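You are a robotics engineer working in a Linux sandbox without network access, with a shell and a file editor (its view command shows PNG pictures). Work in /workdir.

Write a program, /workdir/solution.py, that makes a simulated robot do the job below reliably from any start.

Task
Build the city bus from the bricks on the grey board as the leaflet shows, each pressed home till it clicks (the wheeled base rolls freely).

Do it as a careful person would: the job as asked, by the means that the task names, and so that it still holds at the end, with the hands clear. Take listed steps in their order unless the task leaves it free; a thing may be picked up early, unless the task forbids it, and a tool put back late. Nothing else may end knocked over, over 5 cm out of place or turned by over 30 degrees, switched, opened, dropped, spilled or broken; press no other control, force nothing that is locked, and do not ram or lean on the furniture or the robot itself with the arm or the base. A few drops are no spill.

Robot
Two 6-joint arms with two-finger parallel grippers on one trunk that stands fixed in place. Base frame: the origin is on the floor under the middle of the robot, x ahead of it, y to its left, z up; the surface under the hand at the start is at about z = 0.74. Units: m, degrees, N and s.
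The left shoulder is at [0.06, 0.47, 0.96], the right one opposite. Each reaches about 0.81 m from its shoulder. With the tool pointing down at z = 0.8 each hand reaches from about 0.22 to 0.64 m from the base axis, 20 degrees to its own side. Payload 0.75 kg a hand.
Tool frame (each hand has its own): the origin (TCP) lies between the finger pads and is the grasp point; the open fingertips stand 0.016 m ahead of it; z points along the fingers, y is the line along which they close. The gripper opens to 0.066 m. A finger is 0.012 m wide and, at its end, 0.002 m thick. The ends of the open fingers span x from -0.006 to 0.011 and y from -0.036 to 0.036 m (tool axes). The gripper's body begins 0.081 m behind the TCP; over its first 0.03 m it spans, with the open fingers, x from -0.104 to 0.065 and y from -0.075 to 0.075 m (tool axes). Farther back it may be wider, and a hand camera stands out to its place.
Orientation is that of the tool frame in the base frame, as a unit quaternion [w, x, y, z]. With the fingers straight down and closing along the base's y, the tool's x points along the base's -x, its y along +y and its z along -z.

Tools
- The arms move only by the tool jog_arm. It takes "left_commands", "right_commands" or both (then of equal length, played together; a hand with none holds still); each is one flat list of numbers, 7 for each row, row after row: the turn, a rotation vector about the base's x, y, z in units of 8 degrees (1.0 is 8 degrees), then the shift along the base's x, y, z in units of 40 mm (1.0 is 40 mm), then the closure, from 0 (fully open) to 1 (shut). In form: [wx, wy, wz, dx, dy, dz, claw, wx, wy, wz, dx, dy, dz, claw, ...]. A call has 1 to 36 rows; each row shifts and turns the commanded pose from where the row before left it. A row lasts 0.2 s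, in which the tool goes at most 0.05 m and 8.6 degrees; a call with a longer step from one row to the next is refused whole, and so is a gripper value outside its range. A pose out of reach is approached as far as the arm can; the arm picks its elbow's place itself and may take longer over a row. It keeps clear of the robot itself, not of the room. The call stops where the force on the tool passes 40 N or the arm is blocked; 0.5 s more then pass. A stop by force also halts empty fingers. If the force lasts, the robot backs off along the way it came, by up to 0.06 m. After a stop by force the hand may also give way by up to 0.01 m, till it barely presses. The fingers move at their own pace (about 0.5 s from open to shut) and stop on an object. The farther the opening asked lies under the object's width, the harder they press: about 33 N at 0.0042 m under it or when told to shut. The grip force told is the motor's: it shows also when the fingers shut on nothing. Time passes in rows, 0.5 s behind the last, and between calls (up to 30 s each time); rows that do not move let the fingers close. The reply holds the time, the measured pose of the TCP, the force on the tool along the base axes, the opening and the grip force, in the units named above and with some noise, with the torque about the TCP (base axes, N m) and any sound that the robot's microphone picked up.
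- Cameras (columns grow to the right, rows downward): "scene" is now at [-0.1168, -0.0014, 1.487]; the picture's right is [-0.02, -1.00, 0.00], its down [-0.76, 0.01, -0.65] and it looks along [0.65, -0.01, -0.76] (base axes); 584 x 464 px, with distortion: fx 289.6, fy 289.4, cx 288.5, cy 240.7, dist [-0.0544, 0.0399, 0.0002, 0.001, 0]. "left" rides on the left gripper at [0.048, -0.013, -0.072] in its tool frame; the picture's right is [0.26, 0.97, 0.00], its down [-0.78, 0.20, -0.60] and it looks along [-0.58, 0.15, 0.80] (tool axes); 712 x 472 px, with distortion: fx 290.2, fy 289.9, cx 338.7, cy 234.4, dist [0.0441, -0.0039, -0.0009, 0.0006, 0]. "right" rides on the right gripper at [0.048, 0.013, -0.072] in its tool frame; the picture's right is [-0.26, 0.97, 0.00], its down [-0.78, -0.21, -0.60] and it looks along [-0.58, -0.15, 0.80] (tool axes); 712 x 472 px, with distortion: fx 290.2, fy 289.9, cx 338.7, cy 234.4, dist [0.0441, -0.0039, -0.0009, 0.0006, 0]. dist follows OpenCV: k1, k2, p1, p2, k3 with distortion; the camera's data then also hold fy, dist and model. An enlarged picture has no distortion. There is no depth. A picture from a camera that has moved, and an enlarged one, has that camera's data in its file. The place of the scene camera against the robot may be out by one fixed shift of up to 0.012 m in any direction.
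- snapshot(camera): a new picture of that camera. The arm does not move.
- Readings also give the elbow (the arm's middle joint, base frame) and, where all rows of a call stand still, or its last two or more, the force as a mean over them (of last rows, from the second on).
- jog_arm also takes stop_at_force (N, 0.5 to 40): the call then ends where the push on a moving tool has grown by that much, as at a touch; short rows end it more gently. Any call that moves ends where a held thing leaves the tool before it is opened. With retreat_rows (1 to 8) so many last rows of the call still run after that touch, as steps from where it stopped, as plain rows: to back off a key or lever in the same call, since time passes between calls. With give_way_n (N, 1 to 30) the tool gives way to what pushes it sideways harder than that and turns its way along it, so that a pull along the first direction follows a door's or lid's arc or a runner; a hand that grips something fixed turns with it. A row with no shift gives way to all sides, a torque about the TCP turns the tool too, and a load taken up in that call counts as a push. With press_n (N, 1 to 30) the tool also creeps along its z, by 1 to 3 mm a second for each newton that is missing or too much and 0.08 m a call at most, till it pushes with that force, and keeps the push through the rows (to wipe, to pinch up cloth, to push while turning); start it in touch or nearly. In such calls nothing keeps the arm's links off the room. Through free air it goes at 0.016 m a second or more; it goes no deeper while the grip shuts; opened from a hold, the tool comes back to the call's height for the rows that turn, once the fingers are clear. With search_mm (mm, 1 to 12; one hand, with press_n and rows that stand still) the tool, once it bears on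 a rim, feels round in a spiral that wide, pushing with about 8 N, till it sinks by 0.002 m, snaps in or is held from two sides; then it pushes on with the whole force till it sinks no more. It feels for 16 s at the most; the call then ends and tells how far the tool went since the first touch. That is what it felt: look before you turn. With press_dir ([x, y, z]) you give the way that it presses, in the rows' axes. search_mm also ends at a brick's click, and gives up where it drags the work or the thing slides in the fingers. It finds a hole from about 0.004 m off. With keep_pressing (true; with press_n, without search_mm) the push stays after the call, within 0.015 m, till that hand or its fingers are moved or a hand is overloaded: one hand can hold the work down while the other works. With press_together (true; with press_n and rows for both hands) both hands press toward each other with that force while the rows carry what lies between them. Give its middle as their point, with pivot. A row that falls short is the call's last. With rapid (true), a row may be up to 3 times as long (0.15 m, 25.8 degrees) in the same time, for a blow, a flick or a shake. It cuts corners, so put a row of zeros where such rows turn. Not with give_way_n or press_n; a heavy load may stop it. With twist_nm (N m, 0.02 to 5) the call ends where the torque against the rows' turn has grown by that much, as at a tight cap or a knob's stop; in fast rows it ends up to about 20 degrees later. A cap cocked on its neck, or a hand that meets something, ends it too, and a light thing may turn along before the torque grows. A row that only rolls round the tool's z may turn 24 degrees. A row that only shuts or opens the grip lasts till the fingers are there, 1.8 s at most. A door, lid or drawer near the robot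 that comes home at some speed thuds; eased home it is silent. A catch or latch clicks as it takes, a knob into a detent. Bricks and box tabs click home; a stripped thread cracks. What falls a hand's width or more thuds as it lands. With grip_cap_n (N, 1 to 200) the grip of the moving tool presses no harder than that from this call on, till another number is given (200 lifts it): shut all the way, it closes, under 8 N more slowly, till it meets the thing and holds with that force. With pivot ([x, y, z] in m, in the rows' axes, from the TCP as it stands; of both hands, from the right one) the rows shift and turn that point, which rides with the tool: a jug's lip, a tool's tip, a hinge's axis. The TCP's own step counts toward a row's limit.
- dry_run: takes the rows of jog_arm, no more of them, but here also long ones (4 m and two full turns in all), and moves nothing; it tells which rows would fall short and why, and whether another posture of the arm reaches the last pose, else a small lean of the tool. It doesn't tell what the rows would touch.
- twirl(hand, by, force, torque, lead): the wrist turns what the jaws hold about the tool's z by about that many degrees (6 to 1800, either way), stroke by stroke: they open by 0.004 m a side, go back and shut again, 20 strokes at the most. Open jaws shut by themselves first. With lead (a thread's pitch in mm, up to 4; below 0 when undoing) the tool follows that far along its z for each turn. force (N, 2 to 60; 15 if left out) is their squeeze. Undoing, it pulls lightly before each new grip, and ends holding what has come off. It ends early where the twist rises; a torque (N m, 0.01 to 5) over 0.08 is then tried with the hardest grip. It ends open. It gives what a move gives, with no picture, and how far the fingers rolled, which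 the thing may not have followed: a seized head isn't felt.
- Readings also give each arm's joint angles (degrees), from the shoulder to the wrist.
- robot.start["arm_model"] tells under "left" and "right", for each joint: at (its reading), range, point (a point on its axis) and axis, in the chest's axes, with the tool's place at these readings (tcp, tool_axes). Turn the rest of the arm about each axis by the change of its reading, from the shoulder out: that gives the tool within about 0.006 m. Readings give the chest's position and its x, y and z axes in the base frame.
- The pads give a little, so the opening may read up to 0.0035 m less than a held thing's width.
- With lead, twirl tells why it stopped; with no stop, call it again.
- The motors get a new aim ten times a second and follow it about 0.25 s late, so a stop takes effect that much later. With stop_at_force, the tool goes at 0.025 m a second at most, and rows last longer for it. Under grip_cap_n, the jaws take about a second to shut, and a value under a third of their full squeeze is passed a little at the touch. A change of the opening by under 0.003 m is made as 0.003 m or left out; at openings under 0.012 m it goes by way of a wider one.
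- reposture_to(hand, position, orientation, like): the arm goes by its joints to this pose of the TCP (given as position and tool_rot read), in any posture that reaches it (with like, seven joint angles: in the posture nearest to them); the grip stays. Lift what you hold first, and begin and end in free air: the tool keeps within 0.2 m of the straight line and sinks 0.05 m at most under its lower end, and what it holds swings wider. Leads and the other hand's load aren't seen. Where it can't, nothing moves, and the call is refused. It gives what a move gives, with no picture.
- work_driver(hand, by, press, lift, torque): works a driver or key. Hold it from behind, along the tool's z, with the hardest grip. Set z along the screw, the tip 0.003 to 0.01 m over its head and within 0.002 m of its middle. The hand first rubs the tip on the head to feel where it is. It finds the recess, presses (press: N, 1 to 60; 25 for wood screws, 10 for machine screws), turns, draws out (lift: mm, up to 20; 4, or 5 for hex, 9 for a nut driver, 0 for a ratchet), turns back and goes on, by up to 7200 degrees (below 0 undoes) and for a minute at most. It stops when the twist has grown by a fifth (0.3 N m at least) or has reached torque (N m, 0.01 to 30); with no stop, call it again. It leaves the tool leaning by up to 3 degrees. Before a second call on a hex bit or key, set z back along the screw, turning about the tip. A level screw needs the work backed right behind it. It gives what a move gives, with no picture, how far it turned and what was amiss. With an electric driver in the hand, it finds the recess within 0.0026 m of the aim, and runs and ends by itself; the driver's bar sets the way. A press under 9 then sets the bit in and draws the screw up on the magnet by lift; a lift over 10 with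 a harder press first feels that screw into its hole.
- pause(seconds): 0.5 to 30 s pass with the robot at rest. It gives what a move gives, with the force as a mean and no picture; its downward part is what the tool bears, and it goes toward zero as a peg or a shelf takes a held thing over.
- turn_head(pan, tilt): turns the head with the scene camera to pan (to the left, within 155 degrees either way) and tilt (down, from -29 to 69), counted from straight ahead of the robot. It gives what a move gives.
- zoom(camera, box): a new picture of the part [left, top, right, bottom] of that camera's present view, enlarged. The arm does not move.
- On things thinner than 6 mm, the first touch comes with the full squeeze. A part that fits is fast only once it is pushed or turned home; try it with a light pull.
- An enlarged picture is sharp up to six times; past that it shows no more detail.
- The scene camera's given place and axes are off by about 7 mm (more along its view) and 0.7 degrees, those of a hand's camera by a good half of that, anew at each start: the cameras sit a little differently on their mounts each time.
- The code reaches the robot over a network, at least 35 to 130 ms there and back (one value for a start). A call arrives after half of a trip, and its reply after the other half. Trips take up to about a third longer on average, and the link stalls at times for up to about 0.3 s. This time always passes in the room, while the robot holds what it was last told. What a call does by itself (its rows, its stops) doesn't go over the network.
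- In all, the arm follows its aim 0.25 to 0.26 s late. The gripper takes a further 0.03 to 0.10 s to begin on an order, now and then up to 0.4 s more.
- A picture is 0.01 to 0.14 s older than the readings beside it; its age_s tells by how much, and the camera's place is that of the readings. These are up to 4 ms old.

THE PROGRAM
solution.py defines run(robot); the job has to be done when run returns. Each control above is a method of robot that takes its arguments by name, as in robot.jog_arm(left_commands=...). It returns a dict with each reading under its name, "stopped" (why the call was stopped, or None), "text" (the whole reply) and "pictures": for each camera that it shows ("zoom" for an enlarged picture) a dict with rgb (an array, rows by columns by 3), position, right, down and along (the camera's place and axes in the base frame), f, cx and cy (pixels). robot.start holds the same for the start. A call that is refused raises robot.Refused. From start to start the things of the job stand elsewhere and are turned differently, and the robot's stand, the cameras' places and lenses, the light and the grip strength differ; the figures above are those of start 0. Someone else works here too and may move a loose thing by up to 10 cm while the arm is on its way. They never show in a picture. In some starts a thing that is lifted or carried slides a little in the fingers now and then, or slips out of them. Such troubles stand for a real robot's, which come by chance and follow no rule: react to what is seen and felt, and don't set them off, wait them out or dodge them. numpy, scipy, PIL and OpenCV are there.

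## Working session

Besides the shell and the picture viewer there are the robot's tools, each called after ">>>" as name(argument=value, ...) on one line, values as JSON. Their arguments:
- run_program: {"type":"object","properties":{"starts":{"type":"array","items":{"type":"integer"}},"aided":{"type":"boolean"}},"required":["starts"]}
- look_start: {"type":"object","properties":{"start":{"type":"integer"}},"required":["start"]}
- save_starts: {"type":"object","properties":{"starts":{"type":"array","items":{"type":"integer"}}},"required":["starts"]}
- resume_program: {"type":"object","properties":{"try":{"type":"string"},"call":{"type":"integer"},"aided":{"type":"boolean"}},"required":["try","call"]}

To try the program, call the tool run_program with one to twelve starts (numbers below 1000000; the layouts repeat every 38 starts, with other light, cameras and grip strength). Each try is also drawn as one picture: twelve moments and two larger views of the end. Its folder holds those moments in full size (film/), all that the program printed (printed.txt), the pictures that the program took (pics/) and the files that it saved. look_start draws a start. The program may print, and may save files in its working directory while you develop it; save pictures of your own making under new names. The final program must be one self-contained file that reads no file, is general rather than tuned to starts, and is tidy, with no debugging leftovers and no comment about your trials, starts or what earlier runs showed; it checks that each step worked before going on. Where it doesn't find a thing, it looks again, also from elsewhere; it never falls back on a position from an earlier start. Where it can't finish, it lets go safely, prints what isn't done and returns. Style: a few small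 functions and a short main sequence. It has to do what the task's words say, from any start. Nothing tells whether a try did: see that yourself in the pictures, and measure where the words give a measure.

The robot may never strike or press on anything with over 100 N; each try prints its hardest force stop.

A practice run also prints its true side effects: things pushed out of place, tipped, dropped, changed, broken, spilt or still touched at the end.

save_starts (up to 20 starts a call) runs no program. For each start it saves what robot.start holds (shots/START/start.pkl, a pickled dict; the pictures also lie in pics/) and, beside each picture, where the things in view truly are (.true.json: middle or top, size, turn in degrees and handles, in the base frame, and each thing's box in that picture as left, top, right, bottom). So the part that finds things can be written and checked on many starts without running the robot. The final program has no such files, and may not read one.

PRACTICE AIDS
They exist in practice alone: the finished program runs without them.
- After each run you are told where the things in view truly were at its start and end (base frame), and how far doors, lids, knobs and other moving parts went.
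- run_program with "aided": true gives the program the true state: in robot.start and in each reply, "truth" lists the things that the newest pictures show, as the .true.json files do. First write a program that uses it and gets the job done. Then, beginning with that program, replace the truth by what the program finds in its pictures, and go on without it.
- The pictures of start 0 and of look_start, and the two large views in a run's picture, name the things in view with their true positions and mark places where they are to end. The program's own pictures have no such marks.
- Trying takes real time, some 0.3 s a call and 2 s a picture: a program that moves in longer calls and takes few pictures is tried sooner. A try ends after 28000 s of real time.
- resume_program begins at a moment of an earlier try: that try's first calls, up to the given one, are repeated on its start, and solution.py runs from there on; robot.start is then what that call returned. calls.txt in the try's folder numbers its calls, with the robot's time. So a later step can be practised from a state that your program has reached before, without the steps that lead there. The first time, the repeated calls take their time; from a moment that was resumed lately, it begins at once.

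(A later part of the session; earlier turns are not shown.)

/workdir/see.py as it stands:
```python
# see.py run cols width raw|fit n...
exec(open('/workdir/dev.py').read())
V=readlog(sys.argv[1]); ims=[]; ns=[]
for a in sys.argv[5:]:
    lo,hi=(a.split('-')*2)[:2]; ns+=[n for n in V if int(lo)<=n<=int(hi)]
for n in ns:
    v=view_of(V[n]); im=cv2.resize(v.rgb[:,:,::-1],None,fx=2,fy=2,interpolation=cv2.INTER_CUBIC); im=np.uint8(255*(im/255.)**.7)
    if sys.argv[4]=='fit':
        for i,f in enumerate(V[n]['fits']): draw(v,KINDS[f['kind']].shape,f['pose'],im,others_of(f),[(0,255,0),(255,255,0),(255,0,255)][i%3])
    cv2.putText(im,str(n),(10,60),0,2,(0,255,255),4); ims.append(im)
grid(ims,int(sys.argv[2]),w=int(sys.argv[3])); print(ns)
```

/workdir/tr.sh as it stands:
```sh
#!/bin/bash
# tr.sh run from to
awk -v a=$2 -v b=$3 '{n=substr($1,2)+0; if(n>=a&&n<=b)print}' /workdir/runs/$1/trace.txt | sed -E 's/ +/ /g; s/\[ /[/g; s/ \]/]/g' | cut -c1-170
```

```bash
cd /workdir && cat src/g_skills.py src/h_main.py
```

```text
# ---------------------------------------------------------------- handling

def travel(arm, table, goal):
    """Moves to a pose, lifting the hand and its load no higher than the things on the way require."""
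    start, boxes = arm.pose(), [box_of(thing) for thing in table.things + [table.board]]
    points = np.vstack([hand_points(arm.width())]
                       + [carry(arm.load.pose, box_points(piece.kind)) for piece in arm.held()])
    for level in np.arange(min(start[2, 3], goal[2, 3]), TABLE + 0.3, 0.01):
        ends = [moved(pose, max(level - pose[2, 3], 0) * Z) for pose in (start, goal)]
        way = arm.corrected(arm.between(*arm.angles(np.array(ends)), np.linspace(0, 1, 25)))
        if clearances(way, points, boxes).min() > 0.018:
            break
    arm.go(*[end for end, pose in zip(ends, (start, goal)) if end[2, 3] > pose[2, 3] + 0.002], goal, learn=False)


def locate(view, table, thing, reach, guesses=(), share=0.9):
    """A thing's pose in a hand's picture, near where it is thought to be; at least a share of it must show."""
    fit = view.find(thing.kind.shape, [thing.pose, *guesses], reach, bodies(table.besides(thing)))
    shift, turn = gap(thing.pose, fit.pose)
    if fit.score < share * FOUND or norm(shift) > reach + 0.01 or norm(turn) > 13:
        raise Setback(f"{thing.kind} is not where it was")
    return fit.pose


def look_past_load(arm):
    """Measures anew how the load sits in the fingers, and gives the rest of the picture."""
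    view = arm.look()
    for piece in arm.held():
        part = view.favouring(piece.kind.colour)
        fit = part.find(piece.kind.shape, [piece.pose], 0.008)
        if fit.score < FOUND + 0.1:
            tool = arm.pose() @ frame(TIP - 0.004 * Z)
            swung = [moved(piece.pose, turn=angle * tool[:3, 1], about=tool[:3, 3]) for angle in range(-90, 91, 6)]
            fit = max(fit, part.find(piece.kind.shape, swung, 0.015, keep=8))
        if fit.score < FOUND - 0.1:
            raise Setback(f"{piece.kind} has shifted in the fingers")
        arm.load.pose = inv(arm.pose()) @ fit.pose
        view.paint(view.covered, carry(fit.pose, 1.03 * piece.kind.shape.points), 1)
    return view


def sight(arm, table, thing, share=0.9):
    """Finds a thing from afar with the hand's camera and takes the arm's bearings from it."""
    reach, arm.doubt = arm.doubt, UNSURE
    guesses = [moved(thing.pose, rise * Z, yaw * Z) for rise, yaw in lattice((-0.012, 0, 0.012), (-4, 0, 4))]
    top = frame(thing.kind.shape.box()[0] + uppermost(thing.pose) * thing.kind.shape.box()[1] / 2)
    seen = locate(look_past_load(arm), table, thing, reach, guesses, share)
    arm.anchor(seen @ top, thing.pose @ top, (0.4, 0.4, 1))
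    arm.doubt = SURE


def watch(arm, table, thing):
    """Follows a thing from close by."""
    thing.pose = locate(look_past_load(arm), table, thing, 0.01)


def hover(arm, table, thing, aim, offset):
    """Comes to rest at an offset from an aim, which follows what the camera sees."""
    for _ in range(4):
        arm.come(moved(aim(), offset))
        watch(arm, table, thing)
        shift, turn = gap(arm.pose(), moved(aim(), offset))
        if norm(shift * (1, 1, 0.6)) < 0.0016 and norm(turn) < 1.5:
            return


def pick(arm, table, piece, grip):
    """Lowers the fingers round a piece, shuts them and lifts it."""
    def aim():
        return piece.pose @ grip.pose

    arm.claw = 1 - grip.opening() / OPEN
    surveyed, up = piece.pose, piece.pose[:3, :3] @ uppermost(piece.pose)
    way = up * (((piece.body().points - carry(aim(), TIP)) @ up).max() + 0.006)
    travel(arm, table, standoff(moved(aim(), way - 0.02 * Z)))
    sight(arm, table, piece)
    for nudge in (0, 0, 0.0008, -0.0008, 0.0014, -0.0014):
        hover(arm, table, piece, aim, way)
        arm.come(aim() @ frame(nudge * Y), way, learn=False)
        if piece.kind not in BUSES[4:]:  # its walls are now too near for the camera
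            watch(arm, table, piece)
        if all(abs(gap(aim(), arm.pose())[0]) < (0.004, 0.004, grip.depth / 5)):
            break
    else:
        raise Setback(f"the fingers do not get round {piece.kind}")
    arm.grip(0)
    if abs(arm.width() - grip.width) > 0.005:
        raise Setback(f"the fingers missed {piece.kind}")
    arm.load = Thing(piece.kind, inv(arm.pose()) @ piece.pose)
    arm.anchor(piece.pose, surveyed, 0.7)
    piece.pose = surveyed
    table.things.remove(piece)
    arm.go(moved(arm.pose(), 0.028 * Z))
    look_past_load(arm)


def let_go(arm, table, opening):
    """Opens the fingers without any push on the load, and draws them off it."""
    with suppress(Setback):
        arm.push(0)
    table.things += arm.held()
    arm.load = None
    arm.grip(opening)
    arm.go(moved(arm.pose(), 0.03 * Z))


def put(arm, table, place, opening):
    """Lowers the load to a place until the table bears it."""
    tool = place @ inv(arm.load.pose)
    travel(arm, table, moved(tool, 0.035 * Z))
    arm.go(moved(tool, 0.018 * Z))
    with suppress(Setback):
        look_past_load(arm)
    tool = place @ inv(arm.load.pose)
    for height in np.arange(0.006, -0.025, -0.004):
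        before = arm.pose()[2, 3]
        arm.go(moved(tool, height * Z), learn=False)
        if arm.touches() or arm.pose()[2, 3] > max(before - 0.0015, tool[2, 3] + height + 0.003):
            break
    let_go(arm, table, opening)


def line_up(arm, table, aim, offset):
    """Hovers over the bus after a look at its end, because along its middle one stud looks like the next."""
    bus = table.bus()
    for _ in range(3):
        lengthwise, _, _, ahead = (inv(bus.pose) @ aim())[0]
        travel(arm, table, moved(aim(), 0.05 * Z + (0.06 - ahead * lengthwise) * lengthwise * bus.pose[:3, 0]))
        sight(arm, table, bus)
        sighted = bus.pose
        hover(arm, table, bus, aim, offset)
        if abs((inv(sighted) @ bus.pose)[0, 3]) < 0.4 * PITCH:
            return
    raise Setback("the bus does not stand still")


def misfit(piece, place):
    """How far the points of a piece's underside are from where they would be in a place."""
    underside = box_points(piece.kind) * (1, 1, 0)
    return carry(piece.pose, underside) - carry(place, underside)


def press(arm, clicks, limit):
    """Pushes ever harder until so many bricks sit home, or the hand has sunk further than the studs are high."""
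    floor = arm.pose()[2, 3] - STUD_HEIGHT
    with suppress(Setback):
        for force in (12, 17, 22, 26, 30, 33, 36, 40):
            if arm.link.clicks < clicks and force <= limit and arm.pose()[2, 3] > floor:
                arm.push(force)


def try_seat(arm, table, seat, leeway):
    """Presses the load on if it has caught the studs. If it does not sink and then lifts off freely, this tells how
    far aside it stood; in any doubt it stays on the bus, which might else be torn away with it."""
    def errors():
        watch(arm, table, table.bus())
        return misfit(arm.held()[0], table.bus().pose @ seat)

    landed = arm.pose()
    try:
        arm.push(6)
        before = errors()
        if max(norm(before[:, :2], axis=1).max() - 0.0012, before[:, 2].mean() - arm.load.kind.caught) < leeway:
            press(arm, table.steps + 1, arm.load.kind.bears)
            if arm.link.clicks > table.steps or norm(errors(), axis=1).mean() < 0.003 + 3 * leeway:
                return None
        arm.push(0)
        arm.go(moved(landed, 0.006 * Z), learn=False)
        if errors()[:, 2].min() > STUD_HEIGHT and arm.link.clicks <= table.steps:
            return before.mean(0) * (1, 1, 0)
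    except Setback:
        if arm.width() < EMPTY:
            raise
    arm.go(landed, learn=False)
    return None


def attach(arm, table, grip):
    """Sets the load on its studs, anew as long as it lands on their tops, and presses it on."""
    def aim():
        slide = arm.load.pose @ grip.pose
        if norm(carry(slide, TIP) - TIP) > 0.009 or norm(turn_of(slide)) > 9:
            raise Setback(f"{step.kind} sits askew in the fingers")
        return bus.pose @ seat @ inv(arm.load.pose)

    bus, step, nudge = table.bus(), LEAFLET[table.steps], 0
    _, seat = min(seatings(arm, bus.pose, step, inv(arm.load.pose)), key=lambda seating: seating[0])
    clear_of_neighbour = 0.003 * bus.pose[:3, 0] * (step.kind in (BONNET, ROOF))
    for attempt in range(12):
        line_up(arm, table, aim, 0.012 * Z + clear_of_neighbour)
        arm.come(moved(aim(), 0.001 * Z + nudge), learn=False)
        if (aside := try_seat(arm, table, seat, 0.0001 * attempt)) is None:
            break
        nudge = 0.0006 * (attempt > 2) * frame(turn=137 * attempt * Z)[:3, 0] - 0.4 * aside
    else:
        raise Setback(f"{step.kind} does not go onto its studs")
    table.count(1)
    arm.load = None
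    let_go(arm, table, grip.opening())
    watch(arm, table, bus)


def tamp(arm, table, step, along):
    """Presses a piece of the bus with the shut fingertips, at a share of its length from its middle."""
    def aim():
        return bus.pose @ tools[costs.argmin()]

    bus, top = table.bus(), step.kind.shape.box()[1] * (along, 0, 1) + PITCH / 3 * Y * (step.kind is BONNET)
    tools = step.pose @ frame(top) @ np.array(facing(Z)) @ DOWN @ frame(-TIP)
    others = [box_of(other) for other in LEAFLET[:table.steps] if other is not step]
    costs = arm.strain(bus.pose @ tools) + crowding(clearances(tools, hand_points(0), others), 0.001)
    if costs.min() < HOPELESS / 2:
        arm.claw = 1
        line_up(arm, table, aim, 0.012 * Z)
        arm.come(moved(aim(), -0.003 * Z), 0.015 * Z, learn=False)
        arm.push(6)
        press(arm, table.steps, 40)
        let_go(arm, table, 0)


def check_last(arm, table):
    """Takes the last step back unless its piece is seen to have sunk onto its studs."""
    bus, step, view = table.bus(), LEAFLET[table.steps - 1], arm.look()
    bus.pose = locate(view, table, bus, 0.01)
    under, piece = Thing(BUSES[table.steps - 1], bus.pose), parts(bus)[-1]
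    under.pose = view.refine(under.kind.shape, bus.pose, piece.body()).pose
    fit = view.favouring(step.kind.colour).find(step.kind.shape, [piece.pose], 0.008, under.body())
    errors = misfit(Thing(step.kind, fit.pose), under.pose @ step.pose)
    if fit.score < FOUND - 0.1 or norm(errors, axis=1).mean() > 0.003:
        table.count(-1)
        raise Setback(f"{step.kind} lies loose")


# ---------------------------------------------------------------- the job

MOST_MOVES, MOST_SETBACKS = 60, 16


def withdraw(arm, table):
    """Parks the arm; if its way there fails, it first rises straight up."""
    try:
        travel(arm, table, arm.corrected(arm.home))
    except Setback:
        with suppress(Setback):
            arm.play([moved(arm.aim, rise * Z) for rise in np.arange(0.01, 0.11, 0.01)])
    arm.park()


@contextmanager
def outing(arm, table, refuge=None, opening=OPEN):
    """Whatever happens inside, the arm ends empty and parked; a load that is left over goes to the refuge."""
    try:
        yield
    finally:
        with suppress(Setback):
            if arm.load and arm.width() > EMPTY:
                put(arm, table, refuge, opening)
        with suppress(Setback):
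            if arm.claw == 1:
                let_go(arm, table, min(opening, arm.width() + 0.016))
        withdraw(arm, table)


def look_into_bus(arm, table):
    """Looks down on the bus for what is missing or seems to lie on it, which the head sees only in part."""
    bus = table.bus()
    fallen = [piece for piece in table.besides(bus) if apart(piece, bus) < 0]
    table.things = [thing for thing in table.things if thing not in fallen]
    for tool in sorted(bus.pose @ facing(Z) @ frame((-0.04, 0, 0.22)) @ DOWN, key=arm.strain)[:2]:
        if table.missing() and arm.strain(tool) < HOPELESS:
            with suppress(Setback), outing(arm, table):
                arm.claw = 0
                travel(arm, table, tool)
                sight(arm, table, bus, share=0.6)
                table.survey(Gaze(arm.look))
    table.things += [piece for piece in fallen if piece.kind in table.missing()]


def look_for(arms, table, kind):
    """Looks over the table with the hands' cameras, from one place after another, while a thing is missing."""
    for side, ahead in lattice((-0.3, 0.3, 0.05), (0.02, -0.12)):
        if kind in table.missing():
            arm = min(arms, key=lambda arm: abs(arm.shoulder[1] - side))
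            with outing(arm, table):
                arm.claw = 0
                travel(arm, table, frame((table.board.pose[0, 3] + ahead - 0.08 * (side == 0.05), side, 0.96)) @ DOWN)
                table.survey(Gaze(arm.look))


def look_around(arms, table):
    """Surveys the table with the head's camera and, where that leaves something open, with those of the hands."""
    table.survey(table.head, table.things)
    look_for(arms, table, BUSES[table.steps])
    look_into_bus(arms[0], table)
    if table.steps < len(LEAFLET):
        look_for(arms, table, LEAFLET[table.steps].kind)


def firm_up(arm, table):
    """Presses the last piece in the middle and at its ends, then the earlier ones, until every one has clicked."""
    *earlier, last = LEAFLET[:table.steps]
    chores = [partial(tamp, step=last, along=along) for along in (0, -0.25, 0.25)] + [check_last]
    with outing(arm, table):
        for chore in chores + [partial(tamp, step=step, along=0) for step in reversed(earlier)]:
            if arm.link.clicks < table.steps:
                chore(arm, table)


def carry_out(move, table):
    """Makes one move; after a setback, the things that it concerned have to be found afresh."""
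    arm, opening, tool = move.arm, move.grip.opening(), move.piece.pose @ move.grip.pose
    refuge = move.place if move.piece.body().points[:, 2].min() > TABLE + BRICK else move.piece.pose
    try:
        with outing(arm, table, refuge, opening):
            pick(arm, table, move.piece, move.grip)
            if move.place is None:
                attach(arm, table, move.grip)
            else:
                put(arm, table, move.place, opening)
                table.detours[table.steps, move.piece.kind] += 1
    except Setback:
        arm.mishaps.append(tool)
        table.things = [thing for thing in table.things if thing.kind.colour not in (move.piece.kind.colour, "black")]
        raise


def build(arms, table):
    """Works through the leaflet, looking anew before each move."""
    setbacks, firmed = [], 0
    for turn in range(MOST_MOVES):
        try:
            look_around(arms, table)
            if table.link.clicks < table.steps > firmed:
                firm_up(arms[0], table)
                firmed = table.steps
            elif table.steps < len(LEAFLET):
                carry_out(next_move(arms, table), table)
            else:
                return
        except Setback as setback:
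            print(f"Setback: {setback}.")
            setbacks.append(turn)
            if len(setbacks) == MOST_SETBACKS:
                return
            if turn - 1 in setbacks:
                for arm in arms:
                    arm.forget()


def report(table):
    faults = [f"{step.kind} is not on the bus" for step in LEAFLET[table.steps:]]
    if table.link.clicks < table.steps:
        faults.append(f"{table.steps - table.link.clicks} of the pieces on the bus did not click home")
    if BUSES[table.steps] in table.missing():
        faults.append("the bus is not seen standing as built")
    print(f"Not done: {'; '.join(faults)}." if faults else "The bus is built, and every piece has clicked home.")


def run(robot):
    link = Link(robot)
    arms, table = [Arm(link, side) for side in ("right", "left")], Table(link)
    try:
        for arm in arms:
            arm.park()
            arm.calibrate()
        table.find_board()
        build(arms, table)
    except Setback as setback:
        print(f"Setback: {setback}.")
    report(table)
```

```bash
cd /workdir && cat exp/dbg.py exp/drop2.py mv.sh t.sh; ./mv.sh 024_start20 900 | tail -60
```

```text
# ---- development logging
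import pickle, time, traceback
np.set_printoptions(precision=1, suppress=True, linewidth=220)
_LOG=[]; _TXT=open('trace.txt','w'); _N=[0]; _T0=time.time(); _PK=open('log.pkl','wb'); _TR=[None]
def say(*a): print('[%d]'%_N[0],*a,file=_TXT,flush=True)
def mm(T): return '%s%s'%(T[:3,3]*1000,turn_of(T))
class _Robot:
    def __init__(s,r): s.r=r; s.start=r.start; s.Refused=r.Refused
    def __getattr__(s,n):
        def f(**k):
            r=getattr(s.r,n)(**k); _N[0]+=1
            if r.get('truth'): _TR[0]=r['truth']
            if r.get('stopped') or r.get('heard'): say('   !!',n,r.get('stopped'),r.get('heard'))
            return r
        return f
_KINDS=[*BUSES,BEAM,BONNET,SIDE_WINDOW,END_WINDOW,ROOF,SIGN]
def _wrap(owner,name,before=None,after=None):
    f=getattr(owner,name) if owner else globals()[name]
    def g(*a,**k):
        if before: before(*a,**k)
        r=f(*a,**k)
        if after: after(r,*a,**k)
        return r
    setattr(owner,name,g) if owner else globals().__setitem__(name,g)
def _view(r,v,*a,**k): v.n=_N[0]; v.kept=[]
_wrap(View,'__init__',after=_view)
def _found(r,v,shape,poses,reach,others=Shape(),keep=4):
    k=[i for i,x in enumerate(_KINDS) if x.shape is shape]
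    if not k: return
    if not v.kept: pickle.dump(('view',v.n,dict(png=cv2.imencode('.png',v.rgb)[1],f=v.focal,middle=v.middle,camera=v.camera,covered=cv2.imencode('.png',v.covered)[1],truth=_TR[0])),_PK); v.kept.append(1)
    pickle.dump(('fit',v.n,dict(kind=k[0],start=poses[0],reach=reach,pose=r.pose,score=r.score,merit=r.merit,others=getattr(others,'src',[]))),_PK); _PK.flush()
    say('      fit',_KINDS[k[0]].colour,'%.2f/%.0f'%(r.score,r.merit),mm(inv(poses[0])@r.pose))
_wrap(View,'find',after=_found)
def _bodies(r,things): r.src=[(_KINDS.index(t.kind),t.pose) for t in things]
_wrap(None,'bodies',after=_bodies)
def _rtz(a,d):
    o=unit((a.pose()[:3,3]-a.shoulder)*(1,1,0)); return np.array([o,np.cross(Z,o),Z])@d
def _F(a): return 'F%s w%.1f'%(_rtz(a,a.reply[a.side+'_wrist_force']),a.width()*1000)
_wrap(Arm,'go',after=lambda r,a,*p,learn=True,**k:say('    go' if learn else '    GO',_rtz(a,gap(p[-1],a.pose())[0]*1000),_rtz(a,gap(p[-1],a.pose())[1]),_F(a)))
_P=[0]
_wrap(Arm,'push',before=lambda a,*f,**k:_P.__setitem__(0,a.pose()),after=lambda r,a,*f,**k:say('    push',f[0],_rtz(a,gap(_P[0],a.pose())[0]*1000),_F(a)))
_wrap(Arm,'grip',after=lambda r,a,w:say('    grip %.0f'%(w*1000),_F(a),a.reply[a.side+'_finger_force']))
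_wrap(Arm,'anchor',after=lambda r,a,*t:say('   anchor',a.offset*1000,a.twist,'q',a.angles(a.pose()).round(),'sag',a.sag,'fr',a.friction.round(2).tolist()))
_wrap(Arm,'calibrate',after=lambda r,a:say('calib',a.side,mm(a.mount)))
_wrap(None,'misfit',after=lambda r,p,s:_once('   misfit %.1f'%(norm(r[:,:2],axis=1).max()*1000),r.mean(0)*1000,turn_of(inv(s)@p.pose)))
_L=[0]
def _once(*a):
    if _L[0]!=_N[0]: say(*a)
    _L[0]=_N[0]
def _move(m,t):
    say('MOVE step',t.steps,m.arm.side,m.piece.kind,'cost %.0f'%m.cost,'at',mm(m.piece.pose),'to',None if m.place is None else mm(m.place),'w%.0f'%(m.grip.width*1000),'bother %.1f'%m.grip.bother,'t%.0f cpu%.0f'%(time.time()-_T0,time.process_time()))
_wrap(None,'carry_out',before=_move)
for _n in('pick','put','attach','press','let_go','withdraw','tamp','check_last'): _wrap(None,_n,before=lambda *a,_n=_n,**k:say(' ',_n))
_wrap(Table,'survey',after=lambda r,t,*a:say('survey missing',[str(k) for k in t.missing()],'clicks',t.link.clicks,'steps',t.steps))
_wrap(Setback,'__init__',before=lambda s,*a:say('SETBACK',*a))
_run=run
def run(robot):
    try: _run(_Robot(robot))
    except Exception: say(traceback.format_exc()); print(traceback.format_exc())
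    print('calls',_N[0],'real %.0f cpu %.0f'%(time.time()-_T0,time.process_time())); _PK.close(); _TXT.close()


# deliberate drops over the bus, at every other step
_attach=attach; _DONE=set()
def attach(arm,table,grip):
    seed=int(abs(table.link.start['left_position'][1])*1e4); rng=np.random.default_rng(seed+table.steps)
    if (table.steps+seed)%2 or table.steps in _DONE: return _attach(arm,table,grip)
    _DONE.add(table.steps); d=rng.uniform((-.04,-.012,.02),(.04,.012,.05))
    bus,step=table.bus(),LEAFLET[table.steps]
    if step.kind is BONNET: d[2]=max(d[2],.035)
    if step.kind is END_WINDOW: d[2]=.055
    _,seat=min(seatings(arm,bus.pose,step,inv(arm.load.pose)),key=lambda s:s[0])
    travel(arm,table,moved(bus.pose@seat@inv(arm.load.pose),.055*Z)); sight(arm,table,bus)
    arm.go(moved(bus.pose@seat@inv(arm.load.pose),bus.pose[:3,:3]@d))
    arm.grip(min(OPEN,grip.width+.004)); arm.go(moved(arm.pose(),.03*Z)); arm.grip(0)
    raise Setback('DROP%d'%table.steps)
def _seen(r,a,t):
    for p in t.besides(t.bus()):
        if apart(p,t.bus())<0.01: say('ONBUS',p.kind,mm(inv(t.bus().pose)@p.pose))
_wrap(None,'look_into_bus',after=_seen)
#!/bin/bash
# mv.sh run from to : moves and setbacks
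grep -E 'MOVE|SETBACK|ONBUS' runs/$1/trace.txt | awk -F'[][]' -v a=${2:-0} -v b=${3:-99999} '$2>=a&&$2<=b' | sed -E 's/the //; s/ t[0-9]+ cpu.*//; s/\.[0-9]*//g; s/  +/ /g; s/\[ /[/g; s/ \]/]/g; s/MOVE step //; s/bother /b/; s/ (1x8 )?brick//; s/cost /c/; s/ wheeled base//; s/ 4x4 plate/P/; s/ window/W/; s/right/R/; s/left/L/' | cut -c1-110
#!/bin/bash
./tr.sh $1 $2 $3 | uniq | sed -E 's/ F\[[^]]* ([-0-9.]+)\]/ Fz\1/; s/ sag .*//' | cut -c1-${4:-125}
[908] SETBACK R arm was stopped: stopped in row 2 (right hand): the force on the tool passed its limit at 41 N
[925] SETBACK R arm was stopped: stopped in row 2 (right hand): the force on the tool passed its limit at 40 N
[946] SETBACK R arm was stopped: stopped in row 2 (right hand): the force on the tool passed its limit at 40 N
[975] SETBACK R arm falls short of its aim
[1002] SETBACK R arm was stopped: stopped in row 2 (right hand): the force on the tool passed its limit at 40 
[1021] SETBACK R arm was stopped: stopped in row 2 (right hand): the force on the tool passed its limit at 40 
[1039] SETBACK R arm was stopped: stopped in row 2 (right hand): the force on the tool passed its limit at 40 
[1065] SETBACK R arm falls short of its aim
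[1094] SETBACK R arm was stopped: stopped in row 2 (right hand): the force on the tool passed its limit at 42 
[1130] SETBACK R arm was stopped: stopped in row 2 (right hand): the force on the tool passed its limit at 40 
[1152] SETBACK R arm was stopped: stopped in row 2 (right hand): the force on the tool passed its limit at 40 
[1159] SETBACK R hand came down on something
[1187] SETBACK R arm was stopped: stopped in row 2 (right hand): the force on the tool passed its limit at 40 
[1204] SETBACK R arm was stopped: stopped in row 2 (right hand): the force on the tool passed its limit at 40 
[1220] SETBACK R arm was stopped: stopped in row 2 (right hand): the force on the tool passed its limit at 40 
[1234] 8 R black c46 at [398 6 745][-0 -0 120] to [476 -235 746][-0 0 118] w64 b2
[1243] SETBACK R arm was stopped: stopped in row 8 (right hand): the force on the tool passed its limit at 51 
[1251] 8 R black c32 at [365 50 746][-5 -3 120] to [476 -235 746][-0 0 118] w64 b2
[1258] SETBACK R arm was stopped: stopped in row 8 (right hand): the force on the tool passed its limit at 46 
[1265] 8 R black c36 at [348 81 746][-5 -3 120] to [476 -235 746][-0 0 118] w64 b1
[1288] SETBACK black is not where it was
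[1354] SETBACK black is not in sight
[1415] SETBACK black is not in sight
```

```bash
cd /workdir && ./mv.sh 024_start20 600 910 | tail -20; grep -n '!!' runs/024_start20/trace.txt | cut -c1-150 | tail -40
```

```text
[625] 5 R whiteW c18 at [416 -49 746][0 -0 -90] to None w16 b0
[640] SETBACK DROP5
[653] ONBUS whiteW [83 -6 8][-70 67 -67]
[653] 5 L whiteW c46 at [486 -137 753][-87 -25 25] to [419 -54 746][0 -0 -106] w64 b2
[687] 5 R whiteW c31 at [431 -61 746][-0 -0 72] to None w16 b0
[729] 6 L whiteW c32 at [590 450 740][0 -0 82] to [419 -54 746][0 -0 -91] w16 b1
[760] 6 R whiteW c31 at [406 -60 746][0 -0 86] to None w16 b0
[790] 7 R redP c22 at [401 -355 744][4 7 -127] to None w64 b0
[807] SETBACK DROP7
[829] ONBUS redP [-64 12 93][0 0 90]
[829] 7 R redP c45 at [543 -273 839][0 -0 -149] to [442 -415 740][-0 -0 88] w64 b1
[857] 7 R redP c26 at [445 -414 737][-0 -0 88] to None w64 b0
[908] SETBACK R arm was stopped: stopped in row 2 (right hand): the force on the tool passed its limit at 41 N
214:[156]    !! jog_arm None click
376:[285]    !! jog_arm None click
440:[329]    !! jog_arm None click
609:[463]    !! jog_arm None click
681:[519]    !! jog_arm None click
937:[718]    !! jog_arm None click
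1015:[779]    !! jog_arm None click
1135:[873]    !! jog_arm None pop
1179:[908]    !! jog_arm stopped in row 2 (right hand): the force on the tool passed its limit at 41 N (the readings are from after the stop); the com
1201:[925]    !! jog_arm stopped in row 2 (right hand): the force on the tool passed its limit at 40 N (the readings are from after the stop); the com
1227:[946]    !! jog_arm stopped in row 2 (right hand): the force on the tool passed its limit at 40 N (the readings are from after the stop); the com
1301:[1002]    !! jog_arm stopped in row 2 (right hand): the force on the tool passed its limit at 40 N (the readings are from after the stop); the co
1304:[1003]    !! jog_arm None pop
1326:[1021]    !! jog_arm stopped in row 2 (right hand): the force on the tool passed its limit at 40 N (the readings are from after the stop); the co
1349:[1039]    !! jog_arm stopped in row 2 (right hand): the force on the tool passed its limit at 40 N (the readings are from after the stop); the co
1389:[1065]    !! jog_arm None pop, click
1421:[1094]    !! jog_arm stopped in row 2 (right hand): the force on the tool passed its limit at 42 N (the readings are from after the stop); the co
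1465:[1130]    !! jog_arm stopped in row 2 (right hand): the force on the tool passed its limit at 40 N (the readings are from after the stop); the co
1495:[1152]    !! jog_arm stopped in row 2 (right hand): the force on the tool passed its limit at 40 N (the readings are from after the stop); the co
1537:[1187]    !! jog_arm stopped in row 2 (right hand): the force on the tool passed its limit at 40 N (the readings are from after the stop); the co
1559:[1204]    !! jog_arm stopped in row 2 (right hand): the force on the tool passed its limit at 40 N (the readings are from after the stop); the co
1580:[1220]    !! jog_arm stopped in row 2 (right hand): the force on the tool passed its limit at 40 N (the readings are from after the stop); the co
1618:[1243]    !! jog_arm stopped in row 8 (right hand): the force on the tool passed its limit at 51 N (the readings are from after the stop); the co
1635:[1258]    !! jog_arm stopped in row 8 (right hand): the force on the tool passed its limit at 46 N (the readings are from after the stop); the co
1667:[1287]    !! jog_arm None pop, pop, pop, pop, pop, pop, pop, pop, thud, thud, thud
```

```bash
cd /workdir && ./t.sh 024_start20 857 930 150
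```

```text
[857] fit black 0.78/940 [-0.7 -11.5 -1.][0. 0.1 -0.3]
[857] fit black 0.78/939 [-15.4 0. 0.3][-0.1 -0.1 0.]
[857] fit black 0.78/944 [-0. -0. -0.][-0. 0. -0.]
[857] survey missing [] clicks 7 steps 7
[857] MOVE step 7 right the red 4x4 plate cost 26 at [445.5 -414.9 737.9][-0.1 -0.4 88.9] to None w64 bother 0.0 t3227 cpu1095
[857] pick
[858] GO [-1.2 0.5 -0.5] [0.2 0.2 0.] Fz1.8 w65.9
[859] fit red 0.73/239 [-0.7 -0.6 -0.3][-0.3 1. -0.1]
[859] anchor [2.5 -1.6 -1.1] [-1.3 1.9 2.9] q [7. -61. 100. 3. 49. 10.]
[860] go [0.5 -1. 0.5] [0. -0.1 -0.] Fz4.3 w65.9
[861] fit red 0.76/310 [-0.7 -0.9 0.5][0.6 0.7 -0.]
[862] GO [-0.6 -0.2 -1.6] [-0.1 0.2 -0.1] Fz4.3 w65.9
[863] fit red 0.75/294 [0.4 0.2 -0.3][0. 0. -0.2]
[864] grip 0 Fz6.7 w63.0 21.7
[864] anchor [1.7 -1.5 -1.2] [-0.8 1.4 3.] q [8. -49. 101. 2. 37. 11.]
[865] go [2.1 0.2 1.9] [0.1 -0.4 0.1] Fz-7.6 w63.0
[866] fit red 0.76/301 [-0.9 -0.1 0.][-0. -0.1 -0.1]
[866] attach
[867] GO [-2.2 0.2 -4.1] [0.1 0.6 0.1] Fz-1.1 w63.0
[868] fit red 0.74/286 [0. 0. 0.2][0.1 -0.2 -0.]
[868] fit black 0.64/57 [3.1 1.6 0.6][0.7 -0.5 1.8]
[868] anchor [1.1 -4.1 -1.5] [-1. 1.1 1.2] q [23. -40. 51. 1. 78. -95.]
[869] go [-0.3 0.6 -2.] [0.1 0.2 0.2] Fz3.8 w63.0
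[870] fit red 0.74/289 [-0. -0. 0.][-0.2 0. -0.]
[870] fit black 0.65/169 [1.9 0.5 -1.2][-0.8 -0.8 -1.4]
[871] go [0.1 -0.1 -1.8] [-0.2 0.5 0.] Fz4.5 w63.0
[872] fit red 0.73/276 [0. 0. 0.][0.1 -0.1 0.]
[872] fit black 0.64/167 [-0.4 0.1 0.1][0. 0.1 -0.1]
[873] !! jog_arm None pop
[873] GO [0.8 -1.4 3.1] [0.1 -0.3 -0.2] Fz9.1 w63.0
[874] push 6 [-0.1 0. -0.1] Fz11.5 w63.0
[875] fit red 0.72/274 [0. 0.1 0.2][-0. -0. -0.]
[875] fit black 0.66/188 [-1.8 -0.7 0.][0. 0.1 0.1]
[875] misfit 0.1 [-0. 0. 4.1] [-0.3 0.5 -0.1]
[875] press
[876] push 12 [-0.1 0. -0.2] Fz15.2 w63.0
[877] push 17 [-0.2 0.1 -0.4] Fz20.1 w63.0
[878] push 22 [-0.1 0.1 -2.6] Fz23.4 w63.0
[879] fit red 0.76/296 [-0.2 -0.1 1.4][0.1 2.6 -0.1]
[879] fit black 0.68/217 [0.5 0.1 -0.1][0.1 -0.1 -0.1]
[879] misfit 0.2 [-0. 0.1 2.5] [-0.1 4. -0.1]
[879] let_go
[880] push 0 [-0.4 0.4 0.5] Fz3.1 w63.0
[881] grip 66 Fz0.2 w65.9 0.0
[882] go [-2.1 -0.1 -1.9] [-0. 0.3 0.1] Fz-7. w65.9
[883] fit black 0.60/391 [0.2 -3.5 1.8][-2.6 0.8 0.2]
[883] withdraw
[884] GO [-0.1 0.3 4.3] [0. -1.3 0.1] Fz1.3 w65.9
[890] fit black 0.72/837 [2.2 -2.1 2.4][6.8 0.4 0.1]
[890] fit black 0.72/835 [-13.7 -0.6 -0.7][-0. -1.9 1.1]
[890] fit black 0.72/839 [-0. -0. -0.][0. -0. 0.]
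[890] survey missing [] clicks 6 steps 8
[890] tamp
[891] GO [0.7 -0.1 2.1] [0.1 -0. 0.] Fz-3. w0.0
[892] fit black 0.73/206 [3. 4.6 -1.2][-0. 0.2 -1.2]
[892] anchor [5.8 -5.2 -0.3] [-1. 1.1 2.4] q [35. -40. 48. 1. 81. 96.]
[893] go [0.8 0.4 1.6] [0.1 -0.5 -0.2] Fz5.2 w0.0
[894] fit black 0.60/201 [-2. -2.2 1.6][-0.9 -0.4 -0.8]
[895] go [0.1 0.2 0.2] [-0.1 -0. -0.1] Fz5.6 w0.0
[896] fit black 0.63/216 [1.1 -4.8 1.3][-3.1 -0.4 0.4]
[897] go [0.3 -0.5 0.5] [-0.1 0. 0.] Fz4.1 w0.0
[898] fit black 0.61/215 [-0.2 0.7 0.2][0.6 -0. -0.]
[899] GO [-0.3 0.5 0.4] [0.1 -0.3 -0.1] Fz4.8 w0.0
[900] push 6 [-0.4 0.5 -1.6] Fz9.8 w0.0
[900] press
[901] push 12 [-0. 0.4 -0.3] Fz14.5 w0.0
[902] push 17 [0.1 0.1 -0.2] Fz22.1 w0.0
[903] push 22 [0.1 0.2 0.] Fz25.4 w0.0
[904] push 26 [-0. 0.2 -0.1] Fz29.9 w0.0
[905] push 30 [0.1 1. -0.3] Fz34.6 w0.0
[906] push 33 [0. 0. 0.] Fz37.2 w0.0
[907] push 36 [-0.1 0.6 -0.1] Fz38.1 w0.0
[908] !! jog_arm stopped in row 2 (right hand): the force on the tool passed its limit at 41 N (the readings are from after the stop); the commanded p
[908] SETBACK the right arm was stopped: stopped in row 2 (right hand): the force on the tool passed its limit at 41 N (the readings are from after th
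[908] let_go
[909] push 0 [0.2 0.9 0.5] Fz-3.3 w0.0
[910] grip 0 Fz-1.7 w0.0 0.0
[911] go [1.9 0.1 0.1] [-0. -0. 0.4] Fz-5.8 w0.0
[911] tamp
[912] GO [0.4 -1.1 4.5] [0.3 -0.4 -0.3] Fz-1.9 w0.0
[913] fit black 0.63/424 [4.1 4.5 -1.7][2.6 0.4 0.3]
[913] anchor [6.6 -10.4 1.4] [-0.8 0.1 2.] q [22. -43. 53. 3. 75. -6.]
[914] go [0.4 0.1 -0.6] [0.6 0.1 -0.3] Fz4.6 w0.0
[915] fit black 0.62/410 [-1.5 3. -0.][1.3 0.7 -0.2]
[916] go [0.1 -0.2 -0.6] [-0.2 0.1 0.1] Fz4.9 w0.0
[917] fit black 0.62/413 [0.2 0.3 -0.6][0.2 -0. 0.1]
[918] GO [0.1 -1.8 0.3] [-0.2 0. -0.3] Fz7.8 w0.0
[919] push 6 [-0.1 0. -0.1] Fz7.5 w0.0
[919] press
[920] push 12 [0.1 0.2 -0.2] Fz15.5 w0.0
[921] push 17 [0. 0. -0.1] Fz19.6 w0.0
[922] push 22 [0. 0. 0.] Fz24.5 w0.0
[923] push 26 [0.1 -0.1 -0.1] Fz27.5 w0.0
[924] push 30 [0. 0.1 -0.2] Fz33.6 w0.0
[925] !! jog_arm stopped in row 2 (right hand): the force on the tool passed its limit at 40 N (the readings are from after the stop); the commanded p
[925] SETBACK the right arm was stopped: stopped in row 2 (right hand): the force on the tool passed its limit at 40 N (the readings are from after th
[925] let_go
[926] push 0 [-0.2 0.1 0.3] Fz-2.3 w0.0
[927] grip 0 Fz-2.6 w0.0 0.2
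[928] go [-0.1 -0.4 -0.8] [-0.1 0.1 0.1] Fz-7.5 w0.0
[928] tamp
[929] GO [0.6 -0.5 7.1] [-0.7 -0.7 -0.] Fz-3.6 w0.0
[930] fit black 0.73/206 [0.1 2.1 -0.8][0.8 -0.1 0.4]
[930] anchor [7.2 -10.2 2.3] [-0.8 -0.2 1.7] q [37. -42. 51. -0. 79. 99.]
```

```bash
cd /workdir && python see.py 024_start20 3 640 raw 868 872 875 879 883 890 892 913 930
```

```text
[868, 872, 875, 879, 883, 890, 892, 913, 930]
```

View /workdir/tmp/a.png

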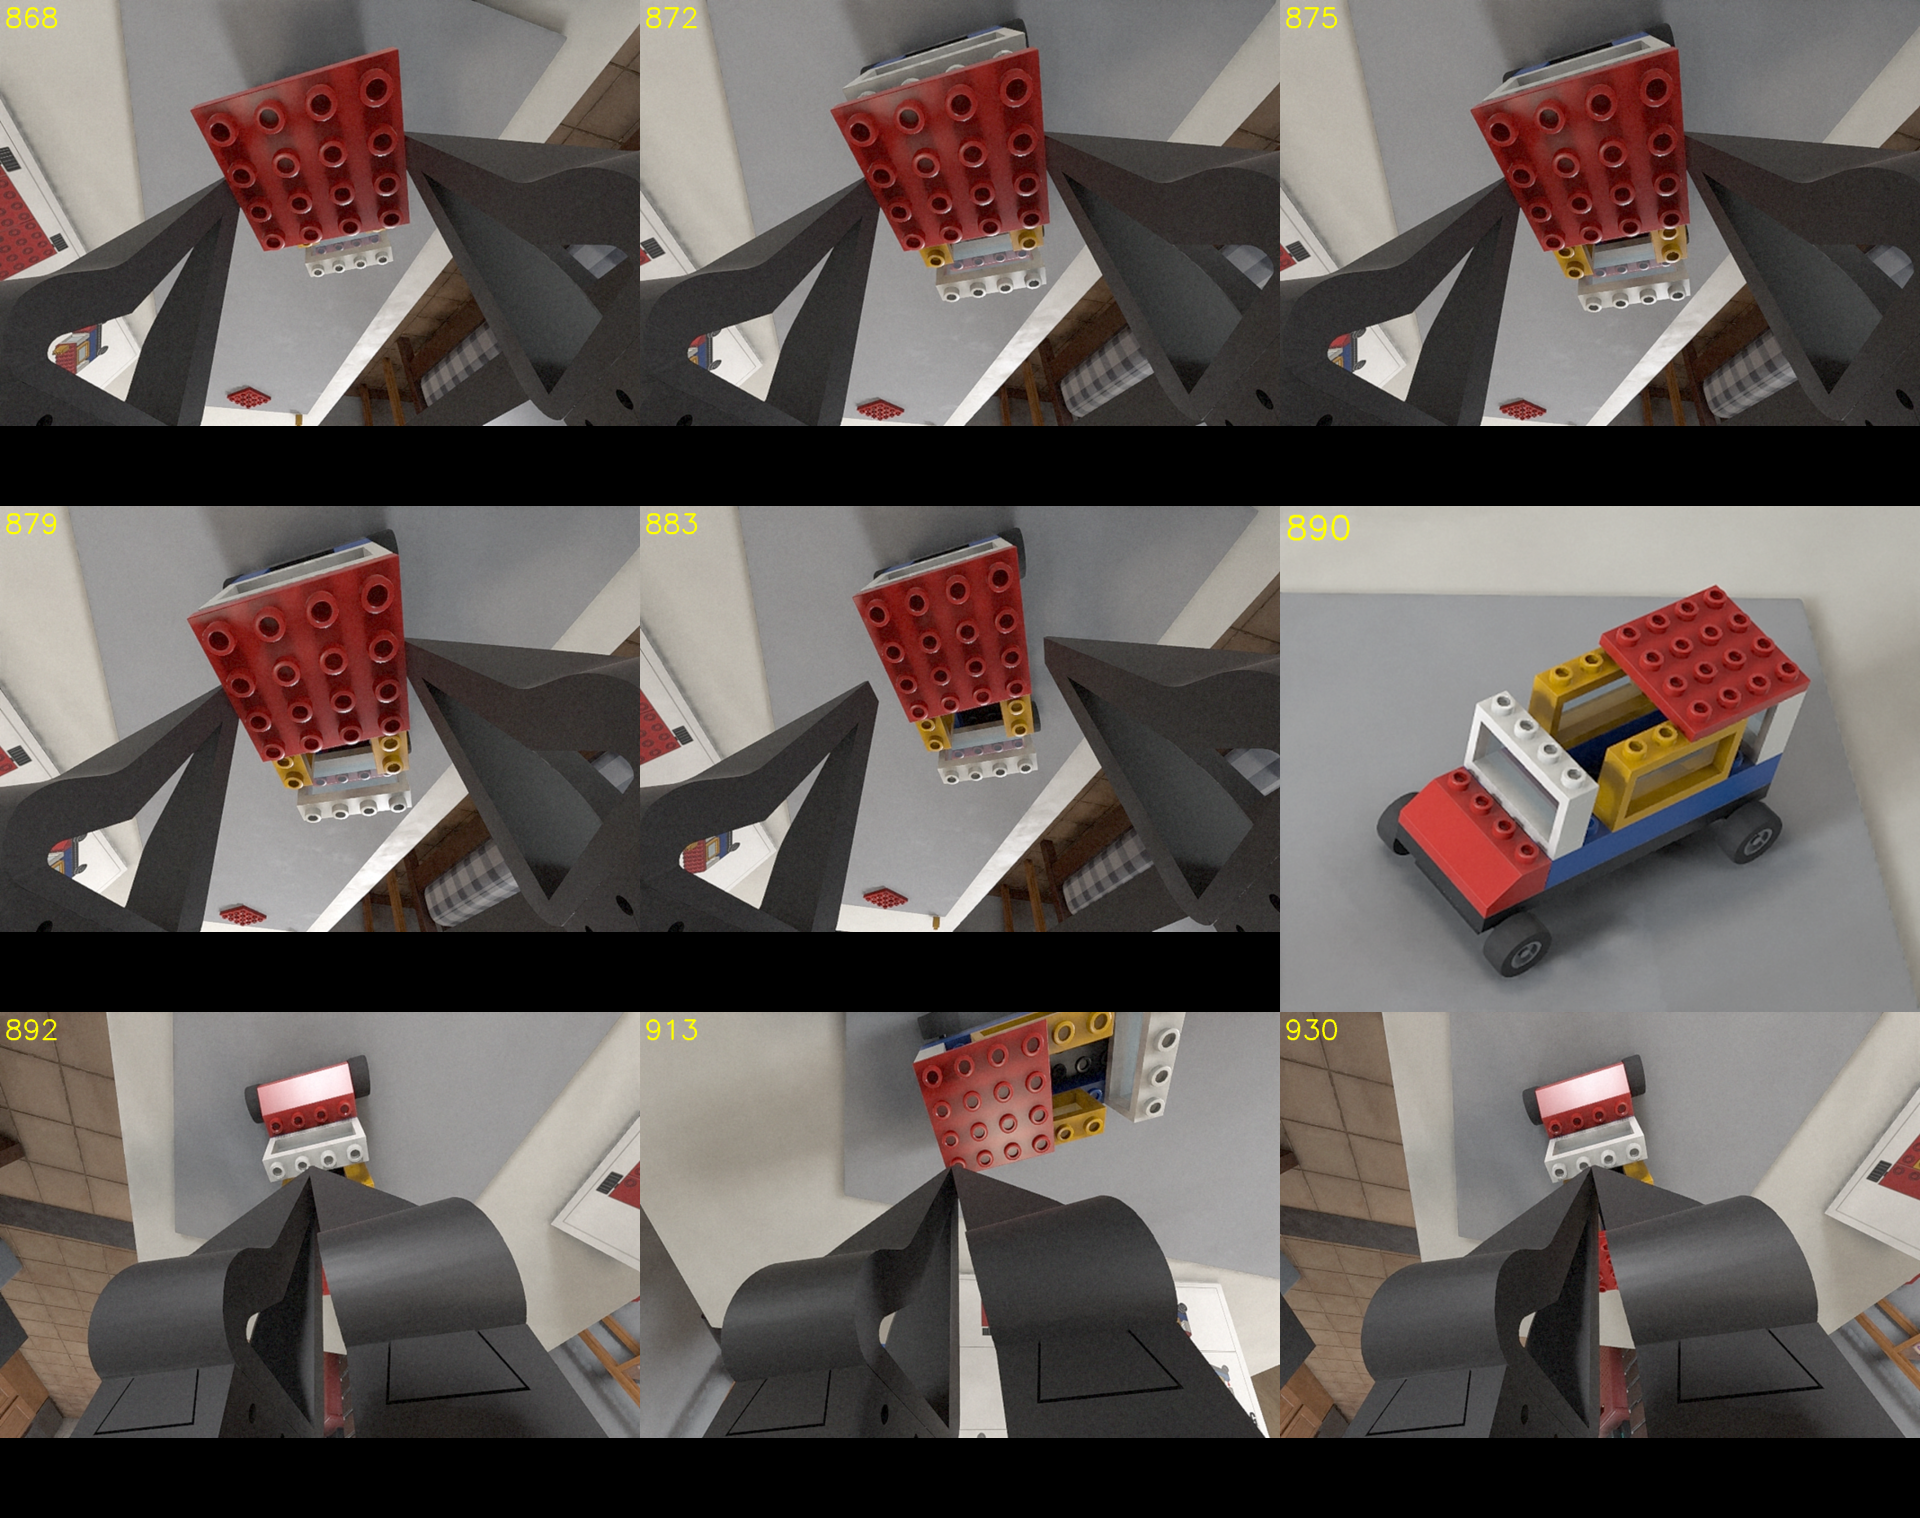

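```bash
cd /workdir; ls runs/024_start20/pics | awk -F_ '{print $1}' | tail -3; ls runs/024_start20; python see.py 024_start20 2 960 raw 857 890 1234 1251
```

```text
996
998
998
calls.txt
film
film.png
log.pkl
pics
printed.txt
solution.py
trace.txt
[857, 890, 1234, 1251]
```

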